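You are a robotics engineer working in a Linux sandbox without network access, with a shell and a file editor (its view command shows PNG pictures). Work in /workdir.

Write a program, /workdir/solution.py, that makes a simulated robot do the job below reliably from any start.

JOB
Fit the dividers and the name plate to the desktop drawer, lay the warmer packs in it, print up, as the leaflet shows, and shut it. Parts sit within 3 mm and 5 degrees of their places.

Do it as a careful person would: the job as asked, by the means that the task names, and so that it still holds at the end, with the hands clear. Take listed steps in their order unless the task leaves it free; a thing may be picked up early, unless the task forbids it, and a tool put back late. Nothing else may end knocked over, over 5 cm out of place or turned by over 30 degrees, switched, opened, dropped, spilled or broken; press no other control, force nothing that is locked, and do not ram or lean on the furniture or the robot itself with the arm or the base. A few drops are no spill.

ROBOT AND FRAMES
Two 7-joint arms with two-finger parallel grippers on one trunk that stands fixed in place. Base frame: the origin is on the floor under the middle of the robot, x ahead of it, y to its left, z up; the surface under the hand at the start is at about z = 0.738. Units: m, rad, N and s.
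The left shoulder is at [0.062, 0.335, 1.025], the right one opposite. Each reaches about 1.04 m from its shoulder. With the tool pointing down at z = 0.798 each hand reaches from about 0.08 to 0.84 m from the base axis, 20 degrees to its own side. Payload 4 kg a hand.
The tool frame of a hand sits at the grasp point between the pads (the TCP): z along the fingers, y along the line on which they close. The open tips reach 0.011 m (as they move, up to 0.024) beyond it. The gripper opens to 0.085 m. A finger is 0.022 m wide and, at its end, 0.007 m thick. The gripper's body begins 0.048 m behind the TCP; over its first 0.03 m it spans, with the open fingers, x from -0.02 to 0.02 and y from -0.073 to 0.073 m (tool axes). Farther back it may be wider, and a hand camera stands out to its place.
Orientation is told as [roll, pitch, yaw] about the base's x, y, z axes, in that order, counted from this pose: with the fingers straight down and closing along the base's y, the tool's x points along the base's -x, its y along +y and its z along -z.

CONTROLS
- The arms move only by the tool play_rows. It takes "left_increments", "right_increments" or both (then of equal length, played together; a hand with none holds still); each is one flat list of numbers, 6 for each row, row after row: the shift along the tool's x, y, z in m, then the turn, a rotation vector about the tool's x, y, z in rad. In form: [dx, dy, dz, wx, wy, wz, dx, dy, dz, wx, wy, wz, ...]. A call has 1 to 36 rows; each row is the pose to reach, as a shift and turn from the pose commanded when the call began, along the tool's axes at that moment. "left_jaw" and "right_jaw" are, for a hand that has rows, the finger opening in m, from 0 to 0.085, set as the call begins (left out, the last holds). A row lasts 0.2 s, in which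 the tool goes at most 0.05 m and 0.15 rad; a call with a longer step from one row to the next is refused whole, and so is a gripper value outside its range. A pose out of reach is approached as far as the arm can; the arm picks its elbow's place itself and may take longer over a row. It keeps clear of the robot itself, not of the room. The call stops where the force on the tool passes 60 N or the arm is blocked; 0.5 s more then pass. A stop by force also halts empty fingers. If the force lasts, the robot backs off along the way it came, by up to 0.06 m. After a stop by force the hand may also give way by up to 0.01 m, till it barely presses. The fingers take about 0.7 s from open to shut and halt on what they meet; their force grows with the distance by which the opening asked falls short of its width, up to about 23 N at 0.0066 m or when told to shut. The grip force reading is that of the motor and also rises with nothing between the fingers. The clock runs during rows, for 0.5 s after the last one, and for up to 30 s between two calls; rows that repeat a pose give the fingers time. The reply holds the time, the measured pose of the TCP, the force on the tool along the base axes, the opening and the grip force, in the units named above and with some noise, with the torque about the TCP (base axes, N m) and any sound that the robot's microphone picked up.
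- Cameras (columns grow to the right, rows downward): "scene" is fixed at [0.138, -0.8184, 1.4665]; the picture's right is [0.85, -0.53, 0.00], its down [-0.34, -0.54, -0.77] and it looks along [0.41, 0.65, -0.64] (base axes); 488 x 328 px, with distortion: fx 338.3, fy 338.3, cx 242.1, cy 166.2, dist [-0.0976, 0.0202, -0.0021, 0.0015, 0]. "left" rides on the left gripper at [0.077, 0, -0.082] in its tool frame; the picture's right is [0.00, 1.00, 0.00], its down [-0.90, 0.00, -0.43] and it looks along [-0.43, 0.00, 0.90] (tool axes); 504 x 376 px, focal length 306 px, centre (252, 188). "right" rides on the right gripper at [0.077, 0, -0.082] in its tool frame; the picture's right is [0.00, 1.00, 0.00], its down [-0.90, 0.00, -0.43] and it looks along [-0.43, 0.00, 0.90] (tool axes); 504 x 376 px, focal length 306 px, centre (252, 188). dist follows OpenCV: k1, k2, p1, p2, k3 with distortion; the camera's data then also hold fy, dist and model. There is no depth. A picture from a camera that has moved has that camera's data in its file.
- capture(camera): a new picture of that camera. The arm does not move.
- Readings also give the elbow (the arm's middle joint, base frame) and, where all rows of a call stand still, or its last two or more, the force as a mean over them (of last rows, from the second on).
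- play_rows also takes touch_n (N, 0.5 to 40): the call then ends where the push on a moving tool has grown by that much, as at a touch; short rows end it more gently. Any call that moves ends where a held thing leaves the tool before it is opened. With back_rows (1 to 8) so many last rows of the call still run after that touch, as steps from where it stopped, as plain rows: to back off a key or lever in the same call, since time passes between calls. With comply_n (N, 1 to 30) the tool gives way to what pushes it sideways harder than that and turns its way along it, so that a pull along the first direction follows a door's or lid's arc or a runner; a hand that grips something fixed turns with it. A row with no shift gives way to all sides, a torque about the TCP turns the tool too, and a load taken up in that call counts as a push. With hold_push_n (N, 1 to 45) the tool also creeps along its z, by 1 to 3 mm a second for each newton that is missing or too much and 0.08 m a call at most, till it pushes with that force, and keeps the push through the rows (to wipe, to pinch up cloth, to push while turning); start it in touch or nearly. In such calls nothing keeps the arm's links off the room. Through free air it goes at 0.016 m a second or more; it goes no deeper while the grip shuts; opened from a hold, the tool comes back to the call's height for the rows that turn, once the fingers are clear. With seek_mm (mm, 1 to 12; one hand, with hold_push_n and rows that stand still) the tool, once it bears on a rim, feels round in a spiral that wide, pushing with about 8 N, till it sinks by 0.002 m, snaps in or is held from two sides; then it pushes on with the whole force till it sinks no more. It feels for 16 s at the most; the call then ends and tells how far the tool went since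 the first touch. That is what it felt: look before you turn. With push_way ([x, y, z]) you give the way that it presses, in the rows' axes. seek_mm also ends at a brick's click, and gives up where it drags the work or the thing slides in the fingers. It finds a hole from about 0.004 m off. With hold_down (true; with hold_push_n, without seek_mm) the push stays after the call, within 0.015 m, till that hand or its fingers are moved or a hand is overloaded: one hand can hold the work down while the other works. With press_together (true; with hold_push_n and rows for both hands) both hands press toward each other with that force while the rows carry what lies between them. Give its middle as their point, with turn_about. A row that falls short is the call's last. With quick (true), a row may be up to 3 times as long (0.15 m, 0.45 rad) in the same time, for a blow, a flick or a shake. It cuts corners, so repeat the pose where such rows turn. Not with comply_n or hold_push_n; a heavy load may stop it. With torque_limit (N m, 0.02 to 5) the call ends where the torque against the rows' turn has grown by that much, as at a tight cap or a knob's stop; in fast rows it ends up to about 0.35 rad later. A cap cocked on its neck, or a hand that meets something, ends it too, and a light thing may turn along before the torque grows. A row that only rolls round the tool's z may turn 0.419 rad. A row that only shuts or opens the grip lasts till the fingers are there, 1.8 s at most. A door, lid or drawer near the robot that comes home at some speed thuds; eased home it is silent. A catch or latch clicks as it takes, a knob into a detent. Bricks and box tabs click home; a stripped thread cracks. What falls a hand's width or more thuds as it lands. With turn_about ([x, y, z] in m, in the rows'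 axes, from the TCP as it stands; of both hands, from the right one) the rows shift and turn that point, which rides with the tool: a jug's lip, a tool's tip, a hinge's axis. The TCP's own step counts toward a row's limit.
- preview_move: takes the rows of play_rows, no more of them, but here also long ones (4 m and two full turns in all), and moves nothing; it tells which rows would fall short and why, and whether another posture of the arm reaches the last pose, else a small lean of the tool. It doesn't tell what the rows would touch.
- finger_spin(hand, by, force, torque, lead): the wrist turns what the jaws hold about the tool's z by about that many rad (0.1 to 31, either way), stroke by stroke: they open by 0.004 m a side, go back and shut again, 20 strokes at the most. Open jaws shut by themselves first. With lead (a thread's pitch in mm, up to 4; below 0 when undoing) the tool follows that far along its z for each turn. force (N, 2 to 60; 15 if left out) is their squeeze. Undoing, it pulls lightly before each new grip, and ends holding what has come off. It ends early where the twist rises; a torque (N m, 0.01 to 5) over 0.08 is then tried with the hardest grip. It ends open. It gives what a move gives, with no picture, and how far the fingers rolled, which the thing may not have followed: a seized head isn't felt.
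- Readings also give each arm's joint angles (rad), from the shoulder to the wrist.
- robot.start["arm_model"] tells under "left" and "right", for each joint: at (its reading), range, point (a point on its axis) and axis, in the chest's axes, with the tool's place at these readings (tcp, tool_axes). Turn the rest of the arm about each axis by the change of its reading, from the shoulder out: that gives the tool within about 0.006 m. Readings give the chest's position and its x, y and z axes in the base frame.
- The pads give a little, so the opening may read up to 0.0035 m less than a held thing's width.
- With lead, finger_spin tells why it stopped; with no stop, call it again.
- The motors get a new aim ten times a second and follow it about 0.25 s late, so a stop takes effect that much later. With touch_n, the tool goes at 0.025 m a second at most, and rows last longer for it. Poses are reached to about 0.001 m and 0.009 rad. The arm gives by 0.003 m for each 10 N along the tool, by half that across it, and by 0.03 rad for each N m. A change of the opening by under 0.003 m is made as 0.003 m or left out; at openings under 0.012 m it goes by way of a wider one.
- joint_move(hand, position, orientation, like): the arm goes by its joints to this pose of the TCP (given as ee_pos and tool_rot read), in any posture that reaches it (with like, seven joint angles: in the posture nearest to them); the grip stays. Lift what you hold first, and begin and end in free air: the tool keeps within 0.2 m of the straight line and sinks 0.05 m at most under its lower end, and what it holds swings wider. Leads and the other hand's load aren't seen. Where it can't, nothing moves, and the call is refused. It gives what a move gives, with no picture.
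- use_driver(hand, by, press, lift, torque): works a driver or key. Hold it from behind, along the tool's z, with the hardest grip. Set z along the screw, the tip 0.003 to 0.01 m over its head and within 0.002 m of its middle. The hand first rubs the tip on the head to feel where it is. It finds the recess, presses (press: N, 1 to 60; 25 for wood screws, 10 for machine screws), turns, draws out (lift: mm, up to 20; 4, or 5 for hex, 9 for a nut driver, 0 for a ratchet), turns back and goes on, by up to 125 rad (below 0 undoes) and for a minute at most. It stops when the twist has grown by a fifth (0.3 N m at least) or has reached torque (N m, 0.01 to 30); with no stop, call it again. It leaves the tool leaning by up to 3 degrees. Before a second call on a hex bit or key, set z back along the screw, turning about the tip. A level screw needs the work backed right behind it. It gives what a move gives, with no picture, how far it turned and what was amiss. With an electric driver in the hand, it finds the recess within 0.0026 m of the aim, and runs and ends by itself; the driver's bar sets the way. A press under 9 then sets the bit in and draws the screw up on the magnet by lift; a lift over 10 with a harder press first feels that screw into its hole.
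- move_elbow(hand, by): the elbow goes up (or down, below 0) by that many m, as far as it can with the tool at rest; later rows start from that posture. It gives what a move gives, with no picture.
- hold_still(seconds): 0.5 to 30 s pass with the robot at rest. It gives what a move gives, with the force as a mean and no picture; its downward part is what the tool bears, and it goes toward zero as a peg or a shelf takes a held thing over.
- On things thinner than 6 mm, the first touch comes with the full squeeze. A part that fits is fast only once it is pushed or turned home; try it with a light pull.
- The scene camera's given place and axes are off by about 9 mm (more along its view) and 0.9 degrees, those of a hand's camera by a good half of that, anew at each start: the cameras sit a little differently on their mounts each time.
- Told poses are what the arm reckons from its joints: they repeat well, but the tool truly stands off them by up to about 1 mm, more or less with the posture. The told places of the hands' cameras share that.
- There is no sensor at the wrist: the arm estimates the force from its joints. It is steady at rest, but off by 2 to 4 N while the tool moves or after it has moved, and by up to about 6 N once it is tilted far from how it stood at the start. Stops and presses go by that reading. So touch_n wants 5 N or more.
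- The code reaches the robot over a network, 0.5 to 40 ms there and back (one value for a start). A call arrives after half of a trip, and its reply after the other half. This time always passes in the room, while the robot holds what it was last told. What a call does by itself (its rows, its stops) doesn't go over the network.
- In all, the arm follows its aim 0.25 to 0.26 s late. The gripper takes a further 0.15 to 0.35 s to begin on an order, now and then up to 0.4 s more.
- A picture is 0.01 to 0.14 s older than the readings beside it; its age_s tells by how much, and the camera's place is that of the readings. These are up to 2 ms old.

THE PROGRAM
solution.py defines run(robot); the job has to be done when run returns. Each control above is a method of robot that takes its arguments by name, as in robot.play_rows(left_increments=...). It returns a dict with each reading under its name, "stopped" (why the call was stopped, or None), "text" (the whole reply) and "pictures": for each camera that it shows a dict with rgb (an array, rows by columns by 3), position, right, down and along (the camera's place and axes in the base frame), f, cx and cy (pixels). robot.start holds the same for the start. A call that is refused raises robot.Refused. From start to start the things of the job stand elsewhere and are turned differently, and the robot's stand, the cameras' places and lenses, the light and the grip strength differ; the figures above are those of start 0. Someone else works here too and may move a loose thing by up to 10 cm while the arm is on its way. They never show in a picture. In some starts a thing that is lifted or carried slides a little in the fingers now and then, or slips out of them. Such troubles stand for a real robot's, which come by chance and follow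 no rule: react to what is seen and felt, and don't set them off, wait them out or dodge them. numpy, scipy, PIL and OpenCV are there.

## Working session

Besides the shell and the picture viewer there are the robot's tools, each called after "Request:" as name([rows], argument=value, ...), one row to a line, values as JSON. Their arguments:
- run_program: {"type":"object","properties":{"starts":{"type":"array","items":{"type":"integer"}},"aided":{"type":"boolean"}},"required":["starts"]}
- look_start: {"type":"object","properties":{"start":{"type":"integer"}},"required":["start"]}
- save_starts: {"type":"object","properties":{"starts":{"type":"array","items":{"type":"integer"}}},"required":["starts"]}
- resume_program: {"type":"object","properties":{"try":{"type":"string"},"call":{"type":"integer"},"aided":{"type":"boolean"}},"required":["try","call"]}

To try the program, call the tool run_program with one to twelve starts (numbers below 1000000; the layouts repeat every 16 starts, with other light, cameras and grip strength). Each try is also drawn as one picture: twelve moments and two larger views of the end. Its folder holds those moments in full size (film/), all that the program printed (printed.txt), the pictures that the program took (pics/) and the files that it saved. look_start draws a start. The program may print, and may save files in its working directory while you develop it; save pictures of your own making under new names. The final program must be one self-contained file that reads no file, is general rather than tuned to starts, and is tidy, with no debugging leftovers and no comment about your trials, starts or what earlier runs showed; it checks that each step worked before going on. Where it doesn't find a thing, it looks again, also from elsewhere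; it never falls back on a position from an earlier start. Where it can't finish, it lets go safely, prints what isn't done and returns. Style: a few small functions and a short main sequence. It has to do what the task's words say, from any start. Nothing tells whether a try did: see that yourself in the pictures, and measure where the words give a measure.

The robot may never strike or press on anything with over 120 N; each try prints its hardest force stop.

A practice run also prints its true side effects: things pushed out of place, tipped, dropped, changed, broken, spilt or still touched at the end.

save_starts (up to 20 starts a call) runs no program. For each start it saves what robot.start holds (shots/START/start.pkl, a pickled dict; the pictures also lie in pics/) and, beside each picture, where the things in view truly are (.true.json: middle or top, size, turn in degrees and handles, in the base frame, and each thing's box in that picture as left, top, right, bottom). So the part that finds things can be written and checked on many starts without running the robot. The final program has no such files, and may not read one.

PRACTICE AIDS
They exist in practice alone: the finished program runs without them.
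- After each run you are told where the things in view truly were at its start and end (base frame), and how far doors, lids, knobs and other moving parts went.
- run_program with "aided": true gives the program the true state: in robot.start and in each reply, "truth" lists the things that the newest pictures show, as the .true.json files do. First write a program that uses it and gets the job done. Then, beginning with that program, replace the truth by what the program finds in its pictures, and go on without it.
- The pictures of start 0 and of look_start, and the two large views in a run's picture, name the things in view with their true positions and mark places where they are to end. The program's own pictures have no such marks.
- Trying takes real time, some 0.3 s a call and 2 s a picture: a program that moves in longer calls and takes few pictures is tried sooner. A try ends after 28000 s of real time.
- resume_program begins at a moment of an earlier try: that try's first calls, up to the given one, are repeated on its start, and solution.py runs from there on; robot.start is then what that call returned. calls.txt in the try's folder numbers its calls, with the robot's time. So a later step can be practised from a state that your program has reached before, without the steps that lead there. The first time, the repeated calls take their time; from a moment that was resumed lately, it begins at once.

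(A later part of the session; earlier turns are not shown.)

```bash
        scores = sum(scan(thing, view, poses, slack, others, 120 if len(poses) > 9000 else 300) for view in views)
        order = np.argsort(0.01 * len(views) * ((moves / (extent + 1e-9)) ** 4).sum(1) - scores)
        if slack == 0:
            break
        kept = moves[order[:30 * slack]]
        moves = np.r_[kept, np.resize(kept, (4000, 6)) + random.normal(0, 0.7 * slack, (4000, 6)) * unit]
        slack = slack * 2 // 3
    thing.pose = poses[order[0]]
    return fit(thing, views, freedom, others, (7, 4, 2, 1.5) if thing.shape is PACK else (2.5, 1.5, 1.5))


def align_ends(part, views, reach, others=()):
    """Shifts a part along its length, of which only its ends and slots tell, till these lie on edges."""
    offsets, merit = span(reach, 0.00025), 0
    for view in views:
        index, _, course = outline(view, part, others)
        across = part.shape.directions[index, 0] == 0
        if across.any():
            length = np.linalg.norm(course[across], axis=1) + 1e-9
            normal = course[across, ::-1] * [1, -1] / length[:, None]
            points = part.shape.points[index[across]] + offsets[:, None, None] * [1, 0, 0]
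            spots = view.project(apply(part.pose, points))
            step = np.linalg.norm(view.sample(spots + 0.7 * normal) - view.sample(spots - 0.7 * normal), axis=2)
            merit = merit + step ** 2 / (step ** 2 + 12 ** 2) @ length
    part.pose = part.pose @ shift(offsets[np.argmax((merit + 1) * (1 - 0.3 * (offsets / reach) ** 2))])


def calibrate(arm, drawer, views, others):
    """Finds the drawer's pose and how the camera sits on its mount, from views of the drawer past the open fingers.

    Gives the share of the edges that agree with the result.
    """
    extent, tool = (0.025, 0.025, 0.02, 0, 0, 0.04), views[0].hands[arm.side].pose
    pads = Thing("pads", PADS, tool)
    search(pads, views[:1], extent, ANY_WAY)
    arm.mount = arm.mount @ between(views[0].pose, tool) @ between(pads.pose, views[0].pose)
    search(drawer, views, extent, ON_TABLE, others)
    sightings = ([(view, drawer, 1) for view in views]
                 + [(view, pads.at(view.hands[arm.side].pose), 2) for view in views])
    start, guess = drawer.pose, np.r_[to_six(arm.mount), np.zeros(4)]

    def misfit(values):
        arm.mount, drawer.pose = from_six(values[:6]), start @ shift(*values[6:9]) @ turn(z=values[9])
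        return np.concatenate([((view.project(apply(thing.pose, points)) - found) * normal).sum(1) * weight * trust
                               for (view, thing, trust), (points, found, normal, weight) in zip(sightings, matches)])

    for reach in (4, 3, 2, 1.5):
        matches = [match_edges(view, thing, others, reach) for view, thing, _ in sightings]
        guess = least_squares(misfit, guess, loss="soft_l1", x_scale=0.01).x
    left_over = misfit(guess)
    return np.mean((left_over != 0) & (abs(left_over) < 2))


def read_print(pack, view):
    """Tells the pack's kind by its colour, and its ends apart by the dark and light bands printed near them."""
    def colours(pose, xs, ys):
        grid = np.stack(np.meshgrid(xs, ys, [PACK.half[2]], indexing="ij"), -1)[:, :, 0]
        return view.sample(view.project(apply(pose, grid)))

    def bands(pose):
        light = np.log(colours(pose, (-0.0305, -0.0278, 0.0278, 0.0305), span(0.02, 0.001)).sum(2).mean(1) + 30)
        return light @ [1, -1, -1, 1]

    pack.pose = max((pack.pose, pack.pose @ shift(2 * DIAMOND[0]) @ turn(z=PI)), key=bands)
    red, green, _ = np.median(colours(pack.pose, (-0.016, -0.012, 0.016, 0.02), (-0.02, -0.016, 0.016, 0.02)), (0, 1))
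    pack.name = "foot warmer pack" if red > green else "hand warmer pack"


def diamonds(view, z):
    """How much each pixel looks like the middle of a pack's purple diamond that lies at about height z."""
    size = 0.01 * view.focal / (view.pose[2, 3] - z)
    tint = np.float32(np.log(view.rgb + 25) @ [1, -2, 1])
    return cv2.GaussianBlur(tint, (0, 0), size) - cv2.GaussianBlur(tint, (0, 0), 2 * size)


def find_packs(view, z):
    """The packs in the view whose tops are at about height z.

    A faint diamond is one under glare if it lies by itself, but only a shadow if it lies right beside a pack.
    """
    purple, clear, faint = diamonds(view, z), [], []
    for row, column in np.argwhere((purple == cv2.dilate(purple, np.ones((41, 41)))) & (purple > 0.06)):
        if view.frames(np.array([column, row]), 16):
            pack = Thing("pack", PACK, shift(*view.on_plane((column, row), z)[0]) @ shift(*-DIAMOND))
            if search(pack, [view], (0.008, 0.008, 0, 0, 0, PI / 2), LYING) > 0.6 or purple[row, column] > 0.125:
                clear.append(pack)
            elif purple[row, column] > 0.1:
                faint.append(pack)
            read_print(pack, view)
    return clear + [pack for pack in faint if all(gap(pack.pose, other.pose) > 0.07 for other in clear)]


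@functools.cache
def lettering():
    """The name on the plate, at four pixels to the millimetre."""
    sheet = np.zeros((48, 184), np.float32)
    for letter, left, right in zip("WARMERS", (4, 30, 55, 80, 111, 135, 161), (36, 55, 80, 111, 133, 160, 179)):
        glyph = cv2.putText(np.zeros((120, 140), np.uint8), letter, (10, 100), cv2.FONT_HERSHEY_TRIPLEX, 4, 255, 7)
        x, y, w, h = cv2.boundingRect(glyph)
        sheet[12:36, left:right] -= cv2.resize(glyph[y:y + h, x:x + w], (right - left, 24),
                                               interpolation=cv2.INTER_AREA)
    return cv2.GaussianBlur(sheet, (0, 0), 2)


def read_name(view, pose):
    """How well (up to 1) the name shows, upright and within 2 mm of where it would be on a plate in this pose."""
    side = np.sign(between(pose, view.pose)[1, 3])
    z, x = np.meshgrid(-span(0.008, 0.00025), -side * span(0.025, 0.00025), indexing="ij")
    face = view.sample(view.project(apply(pose, np.stack([x, np.full_like(x, side * PLATE.half[1]), z], -1))))
    return float(cv2.matchTemplate(face[:, :, 1].copy(), lettering(), cv2.TM_CCOEFF_NORMED).max())


def likeness(part, pose, view, others):
    """How well the view shows the part in this pose, with its slots or its name the right way up."""
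    edges = scan(part.at(pose), view, pose[None], 0, others, 600)[0]
    return (edges + read_name(view, pose)) / 2 if part.shape is PLATE else edges


E
python - <<'E'
s=open('/workdir/src/c_arm.py').read()
def rep(a,b):
    global s
    assert s.count(a)==1,a
    s=s.replace(a,b)
rep('''    return shift(*point) @ turn(z=yaw) @ turn(y=-slant) @ DOWN @ turn(z=PI / 2) @ shift(z=-distance) @ np.linalg.inv(CAMERA)
''','''    camera = shift(*point) @ turn(z=yaw) @ turn(y=-slant) @ DOWN @ turn(z=PI / 2) @ shift(z=-distance)
    return camera @ np.linalg.inv(CAMERA)
''')
rep('''        return self.reaches(tool, 0.01) and np.linalg.norm(apply(tool, [0, 0, -WRIST]) - self.shoulder - [0, 0, UPPER_ARM]) > 0.39
''','''        forearm = apply(tool, [0, 0, -WRIST]) - self.shoulder - [0, 0, UPPER_ARM]
        return self.reaches(tool, 0.01) and np.linalg.norm(forearm) > 0.39
''')
rep('''        tools = [self.leant(viewpoint(point, distance, yaw, slant), point, lean) for lean in sorted(span(0.88, 0.04), key=abs)]
''','''        wanted = viewpoint(point, distance, yaw, slant)
        tools = [self.leant(wanted, point, lean) for lean in sorted(span(0.88, 0.04), key=abs)]
''')
rep('next(filter(self.at_ease, tools), tools[0])','next(filter(self.at_ease, tools), wanted)')
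rep('''            reply = self.robot.play_rows(**order, **options)
            self.readings.update(reply)
''','''            reply = self.call(self.robot.play_rows, **order, **options)
''')
rep('''    def play(self, poses''','''    def call(self, control, **details):
        try:
            reply = control(**details)
        except self.robot.Refused as refusal:
            raise Trouble(f"a move of the {self.side} arm is refused") from refusal
        self.readings.update(reply)
        return reply

    def play(self, poses''')
rep('''        with contextlib.suppress(self.robot.Refused):
            self.readings.update(self.robot.joint_move(
                hand=self.side, position=self.rest[:3, 3].tolist(), orientation=[0, 0, PI], like=EASY_JOINTS))
''','''        with contextlib.suppress(Trouble):
            self.call(self.robot.joint_move, hand=self.side, position=self.rest[:3, 3].tolist(),
                      orientation=[0, 0, PI], like=EASY_JOINTS)
''')
rep('WIDE = 0.085\n','WIDE = 0.085                                    # the fingers\' widest opening\n')
open('/workdir/fin/c.py','w').write(s)
E
cat > fin/d.py <<'E'
# ---------------------------------------------------------------- the drawer

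AT_STOP = 0.0018                                # how near to a stop the drawer has to be seen


class Bench:
    """The two arms, and what is known of the things before them."""

    def __init__(self, robot):
        readings = dict(robot.start)
        self.left, self.right = Arm(robot, "left", readings), Arm(robot, "right", readings)
        self.drawer, self.case = Thing("drawer", DRAWER, None), Thing("case", CASE, None)
        self.tray = Thing("tray", TRAY, None)
        self.waiting = list(STANDS)             # parts that are still in their stands
        self.packs = []                         # packs that lie about
        self.fitted = []                        # seats that are filled
        self.loose = None                       # the thing that is being handled
        self.surveyed = None                    # views from before it was picked

    def height(self, z):
        """The height in the base frame of a level in the drawer's frame."""
        return self.drawer.pose[2, 3] + z

    @property
    def opening(self):
        return np.clip(between(self.drawer.pose, self.case.pose)[0, 3] - CASE_X + TRAVEL, 0, TRAVEL)

    def align_case(self):
        self.case.pose = self.drawer.pose @ shift(between(self.drawer.pose, self.case.pose)[0, 3])

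    def contents(self):
        """The case and all that has been put in the drawer, where they now are."""
        return [self.case] + [seat.at(self.drawer.pose @ seat.pose) for seat in self.fitted]

    def tick_off(self, seat):
        self.fitted.append(seat)
        self.loose = None

    def place_tray(self, pose):
        self.tray.pose = pose
        self.waiting = [part.at(pose @ part.pose) for part in STANDS[len(STANDS) - len(self.waiting):]]

    def other(self, arm):
        return self.right if arm is self.left else self.left

    def known(self):
        return [self.drawer, self.tray] + self.contents() + self.waiting

    def obstacles(self):
        return self.known() + self.packs + [Thing("table", TABLE, self.drawer.pose)]

    def view_drawer(self, arm, point, distance, yaw=PI, slant=0.0):
        """A view of a point that is given in the drawer's frame."""
        frame = self.drawer.pose
        return arm.look_at(apply(frame, point), distance, heading(frame) + yaw, slant, self.height(0.11))

    def look_round(self, arm, thing, distance):
        """Views of a thing from above and from both its long sides."""
        point = np.r_[thing.pose[:2, 3], min(thing.pose[2, 3], self.height(WALL_TOP))]
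        yaws = heading(thing.pose) % PI + np.array([-0.5, 0.5, 1.5]) * PI
        across = yaws[abs(yaws - arm.easy_yaw(point)).argmin()]
        return [arm.look_at(point, distance, across, slant, self.height(0.11)) for slant in (-0.35, 0.03, 0.42)]


def find_drawer(bench):
    """Seeks the drawer anywhere before the robot, at about a table's height. Gives the view that shows it."""
    arm, drawer, case = bench.right, bench.drawer, bench.case
    for x, y in ((0.55, 0.03), (0.5, -0.1), (0.5, 0.2), (0.62, 0.0)):
        drawer.pose = shift(x, y, 0.756)
        view = arm.look_at(drawer.pose[:3, 3], 0.45, PI, 0, 0)
        case.pose = drawer.pose @ shift(CASE_X - 0.04)
        if search(drawer, [view], (0.12, 0.2, 0.01, 0, 0, 0.5), ON_TABLE, [case]) > 0.55:
            case.pose = drawer.pose @ shift(CASE_X - 0.07)
            search(case, [view], (0.08, 0, 0, 0, 0, 0), ALONG_X)
            return view
    raise Trouble("the drawer is not to be seen")


def calibrate_on_drawer(bench, arm, views):
    """Looks at the drawer from several sides, which tells both its place and the camera's on the hand."""
    near = 0.05 * arm.sign
    sides = ((0, 0.31, PI, -0.4), (0, 0.28, PI, 0.35),
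             (near - 0.09, 0.25, 1.5 * PI, CAMERA_TILT), (near + 0.09, 0.25, 0.5 * PI, CAMERA_TILT))
    views = views + [bench.view_drawer(arm, (-0.015, y, 0.02), *standpoint) for y, *standpoint in sides]
    share = calibrate(arm, bench.drawer, views, [bench.case])
    bench.align_case()
    search(bench.case, views, (0.02, 0, 0, 0, 0, 0), ALONG_X, [bench.drawer])
    if share < 0.75:
        raise Trouble(f"the {arm.side} camera's views of the drawer do not agree")
    return bench.drawer.pose


def measure_drawer(bench, views, others=()):
    """Brings the drawer's pose up to date: it slides at a light touch."""
    kept, slid = bench.drawer.at(bench.drawer.pose), bench.drawer.at(bench.drawer.pose)
    others = bench.contents() + list(others)
    shares = fit(kept, views, SLIDING, others), search(slid, views, (0.015, 0.002, 0, 0, 0, 0), SLIDING, others) - 0.05
    if max(shares) > 0.5:
        bench.drawer.pose = (kept, slid)[np.argmax(shares)].pose


def look_over(bench, arm, others=()):
    """Measures the drawer and its case from above. Gives the view."""
    view = bench.view_drawer(arm, (FRONT_X + bench.opening / 2, 0, 0.03), 0.3, slant=-0.1)
    measure_drawer(bench, [view], others)
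    bench.align_case()
    fit(bench.case, [view], ALONG_X, [bench.drawer])
    return view


def at_handle(bench, arm, way=0.0, back=0.0):
    """The tool's pose on the handle, or so far back from it, once the drawer has slid in by way."""
    bar = bench.drawer.pose @ shift(HANDLE_X + way, 0, HANDLE_Z)
    return bar @ turn(y=-0.5) @ turn(z=arm.sign * PI / 2) @ DOWN @ shift(z=0.008 - back - tip_reach(HANDLE_BAR))


def ease_to_stop(bench, arm, way):
    """Slides the held drawer by about way, the last of it in small steps, till the hand feels the stop."""
    def moved():
        return (arm.pose - at_handle(bench, arm))[:3, 3] @ inward

    inward, sense = bench.drawer.pose[:3, 0], np.sign(way)
    try:
        if abs(way) > 0.025:
            arm.slide(at_handle(bench, arm, way - sense * 0.025), 0.025, touch_n=40)
        for beyond in np.arange(-0.001, 0.014, 0.0015):
            arm.slide(at_handle(bench, arm, way + sense * beyond), 0.008)
            to_go, force = abs(way) - abs(moved()), -sense * arm.read("ft_force") @ inward
            if force > (6 if to_go < 0.0015 else 42) or to_go < -0.004:
                break
    finally:
        bench.drawer.pose = bench.drawer.pose @ shift(moved())


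def slide_drawer(bench, opening):
    """Takes the drawer by its handle and eases it to one of its stops, so that the catch cannot snatch it."""
    if abs(bench.opening - opening) < AT_STOP:
        return
    arm = bench.left if apply(bench.drawer.pose, (-0.3, 0, 0))[1] < 0 and not bench.left.load else bench.right
    bench.other(arm).park()
    arm.travel(at_handle(bench, arm, back=0.03), bench.height(0.11), jaw=0.016)
    arm.approach(at_handle(bench, arm))
    if abs(arm.grip(0) - HANDLE_BAR) > 0.004:
        raise Trouble("the handle is not in the fingers")
    ease_to_stop(bench, arm, bench.opening - opening)
    arm.slide(at_handle(bench, arm), 0.008)
    arm.grip(0.016)
    arm.slide(at_handle(bench, arm, back=0.03), 0.03)
    look_over(bench, arm)
    arm.park()
    if abs(bench.opening - opening) > AT_STOP:
        raise Trouble("the drawer does not go all the way")


E
cat > fin/e.py <<'E'
# ---------------------------------------------------------------- taking things

# The tool's pose in the thing's frame (hold) and for picking, the thing's pose in its seat, its width between
# the fingers, how far they reach down its sides, and their opening as they come.
Grasp = collections.namedtuple("Grasp", "cost thing hold pick seat width depth opening")
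SIDES = [turn(x * PI / 2, y * PI / 2).round() for x, y in ((0, 0), (1, 0), (0, 1), (2, 0), (-1, 0), (0, -1))]
FEEL = 0.009                                    # how far below the top of a flat part the fingers feel for a floor


def upper_side(thing):
    """The middle of the thing's upper side, in its own frame, with z outward."""
    side = max(SIDES[:1] if thing.shape is PACK else SIDES, key=lambda side: thing.pose[2] @ side[:, 2])
    return side @ shift(z=abs(side[:3, 2]) @ thing.shape.half)


def is_upright(thing):
    return upper_side(thing)[2, 2] == 1


def is_lying(thing):
    return upper_side(thing)[1, 2] != 0


def apart(a, b, shape):
    """How far the ends of a shape are from each other in two poses."""
    ends = shape.half * [[1, 0, 0], [-1, 0, 0]]
    return np.linalg.norm(apply(a, ends) - apply(b, ends), axis=1).max()


def both_ways(bench, seat):
    return [bench.drawer.pose @ seat.pose @ turn(z=swap) for swap in (0, PI)]


def is_home(bench, thing, seat):
    return is_upright(thing) and min(apart(pose, thing.pose, thing.shape) for pose in both_ways(bench, seat)) < 0.002


def grips(thing):
    """Where the fingertips may go, from the middle of the thing's upper side. They close along y."""
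    if thing.shape is PACK:
        return [shift(x, 0, -depth) for x in span(0.03, 0.015) for depth in (0.014, 0.008)]
    if thing.shape is PLATE and is_lying(thing):
        return [turn(z=PI / 2), shift(0.018), shift(-0.018)]
    if thing.shape is PLATE:
        return [shift(x, 0, -0.0095) for x in span(0.014, 0.014)]
    if is_lying(thing):
        return [shift(x) for x in span(thing.shape.half[0] - 0.015, 0.0135) if abs(x) > 0.05]
    return [shift(x, 0, -0.019) for x in ([0] if thing.shape is LONG else [0.021, -0.021]) if is_upright(thing)]


def twist(arm, tool):
    """How far the wrist is from the middle of its range."""
    return abs(yaw_and_lean(tool)[0] - arm.easy_yaw(tool[:3, 3]))


def can_lift(arm, tool):
    return arm.reaches(tool) and arm.reaches(shift(z=0.08) @ tool) and twist(arm, tool) < 2.7


def has_room(grasp, obstacles):
    """The fingers must shut on nothing else. Beside a part that lies flat they need some leeway, and go deeper."""
    def is_free(opening, deeper=0.0):
        return not inside(apply(grasp.pick @ shift(z=deeper), hand_points(opening)), obstacles)

    if not (is_free(grasp.opening) and is_free(grasp.width + 0.002)):
        return False
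    return not is_lying(grasp.thing) or (is_free(1.5 * grasp.opening - 0.5 * grasp.width)
                                         and (not is_free(grasp.opening, FEEL) or is_free(grasp.width, FEEL)))


def plan_grasp(arm, thing, seats, obstacles):
    """Chooses how to hold a thing so that the arm reaches both it and one of the seats, leaning as little as can be.

    Gives None if there is no room for the fingers.
    """
    grasps, top = [], upper_side(thing)
    pitches, leans, worth_of_room = (span(0.2, 0.1), [0], 60) if is_lying(thing) else (
        span(0.6, 0.05), np.arange(0, 0.3, 0.04), 10)
    for grip, flip, pitch in itertools.product(grips(thing), (0, PI), pitches):
        width, depth = 2 * thing.shape.half @ abs(top @ grip)[:3, 1], -grip[2, 3]
        tips = top @ grip @ shift(z=0.011 * abs(np.sin(pitch)))
        hold = tips @ turn(y=pitch) @ turn(z=flip) @ DOWN @ shift(z=-tip_reach(width))
        for lean in leans:
            pick = arm.leant(thing.pose @ hold, (thing.pose @ top @ grip)[:3, 3], lean)
            if can_lift(arm, pick):
                cost = abs(pitch) + 4 * lean + 20 * abs(grip[0, 3]) - 150 * depth + np.linalg.inv(hold)[0, 3]
                grasps += [Grasp(cost + max(1.2, twist(arm, pick), twist(arm, seat @ hold)) - worth_of_room * room,
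                                 thing, hold, pick, seat, width, depth, width + room)
                           for seat in seats or [thing.pose] if can_lift(arm, seat @ hold)
                           for room in (0.014, 0.008, 0.003)]
                break
    return next((grasp for grasp in sorted(grasps, key=lambda grasp: grasp.cost) if has_room(grasp, obstacles)), None)


def close_in(bench, arm, thing, seats, locate):
    """Comes down till just over the thing, measuring it anew on the way. Gives the grasp."""
    low = False
    for _ in range(8):
        grasp, before = plan_grasp(arm, thing, seats, bench.obstacles() + [bench.other(arm).hand]), thing.pose
        if grasp is None:
            raise NoRoom(f"the fingers cannot get at the {thing.name}")
        hover = grasp.pick @ shift(z=-grasp.depth - (0.012 if low else 0.052))
        arm.travel(hover, 0 if low else bench.height(0.1), jaw=grasp.opening if low else grasp.opening + 0.01)
        locate(bench, arm, thing, arm.look())
        steady = apart(before, thing.pose, thing.shape) < (0.004 if low else 0.015)
        if steady and low:
            return grasp._replace(pick=thing.pose @ between(before, grasp.pick))
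        low = steady
    raise Trouble(f"the views of the {thing.name} do not agree")


def take(bench, arm, thing, seats, locate):
    """Grips the thing. Beside a part that lies flat, the fingers first feel for what it lies on. Gives the grasp."""
    grasp = close_in(bench, arm, thing, seats, locate)
    arm.move(grasp.pick @ shift(z=-grasp.depth - 0.006), 0.05)
    deeper, speed = (FEEL, 0.008) if is_lying(thing) else (0, 0.025)
    if not arm.slide(grasp.pick @ shift(z=deeper), speed, touch_n=7):
        if between(grasp.pick, arm.pose)[2, 3] < -0.4 * grasp.depth:
            raise NoRoom(f"the fingers meet something beside the {thing.name}")
        arm.slide(arm.pose @ shift(z=tip_reach(grasp.opening) - tip_reach(grasp.width)), speed)
    if not max(grasp.width - 0.004, 0.0012) < arm.grip(grasp.width - 0.007) < grasp.width + 0.003:
        raise Trouble(f"the {thing.name} is not in the fingers")
    sunk = shift(z=between(grasp.pick, arm.pose)[2, 3])
    arm.load = grasp._replace(hold=grasp.hold @ sunk, pick=grasp.pick @ sunk)
    return arm.load


def drag_moves(bench, thing):
    """Ways to drag a thing, the shortest first. A pack that lies near its place goes straight there."""
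    top = level(thing.pose @ upper_side(thing))
    square = wrap(2 * (heading(bench.drawer.pose) - heading(top))) / 2
    homes = [at_height(pose, top[2, 3]) for seat in PACK_SEATS for pose in both_ways(bench, seat)
             if thing.shape is PACK and apart(pose, thing.pose, PACK) < 0.03]
    ends = [top @ shift(x, y) @ turn(z=yaw) for x in span(0.18, 0.015) for y in span(0.048, 0.008) if x or y
            for yaw in (0, square)]
    return [end @ np.linalg.inv(top) for end in homes + sorted(ends, key=lambda end: apart(end, top, thing.shape))]


def drag_holds(arm, thing, opening):
    """Tool poses with the fingertips spread along the thing's top, those in its middle first."""
    top = thing.pose @ upper_side(thing)
    tools = [level(top) @ shift(x, y, tip_reach(opening)) @ turn(z=side) @ DOWN for side in (PI / 2, -PI / 2)
             for x in span(thing.shape.half[0] - opening, 0.015) for y in (0, 0.008, -0.008)]
    return sorted(tools, key=lambda tool: abs(between(top, tool)[:2, 3]) @ [1, 5] + 0.002 * twist(arm, tool))


def plan_drag(bench, arm, thing, seats, opening):
    """The shortest drag that brings a thing to where it can be gripped: the tool's pose on it, and the move."""
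    def passes(points, move):
        return not inside(np.vstack(np.linspace(points, apply(move, points), 12)), obstacles)

    obstacles, tools, hand = bench.obstacles(), drag_holds(arm, thing, opening), hand_points(opening) - [0, 0, 0.002]
    rim = thing.shape.half * list(itertools.product(span(0.95, 0.05), (-0.85, 0.85), (-0.85, 0.85)))
    rim = np.array([point for point in apply(thing.pose, rim) + [0, 0, 0.003] if not inside([point], obstacles)])
    for move in drag_moves(bench, thing) if len(rim) else []:
        there = thing.at(move @ thing.pose)
        if between(bench.drawer.pose, there.pose)[0, 3] > FRONT_X - 0.035 and passes(rim, move):
            grasp = plan_grasp(arm, there, seats, obstacles)
            if grasp and (thing.shape is PACK or grasp.opening > grasp.width + 0.01):
                for tool in tools:
                    if arm.reaches(tool) and arm.reaches(move @ tool) and passes(apply(tool, hand), move):
                        return tool, move
    raise Trouble(f"the fingers cannot get at the {thing.name}")


def drag_clear(bench, arm, thing, seats):
    """Slides a thing that lies too close to others with the fingertips, pressed on its top."""
    opening = min(thing.shape.half[0], 0.04)
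    tool, move = plan_drag(bench, arm, thing, seats, opening)
    arm.travel(shift(z=0.03) @ tool, bench.height(0.11), jaw=opening)
    arm.slide(shift(z=-0.008) @ tool, 0.012, touch_n=6)
    arm.slide(at_height(move @ tool, arm.aim[2, 3]), 0.015, hold_push_n=6)
    arm.aim = arm.pose
    arm.slide(shift(z=0.04) @ arm.aim)
    thing.pose = move @ thing.pose


E
```

```text
(no output)
```

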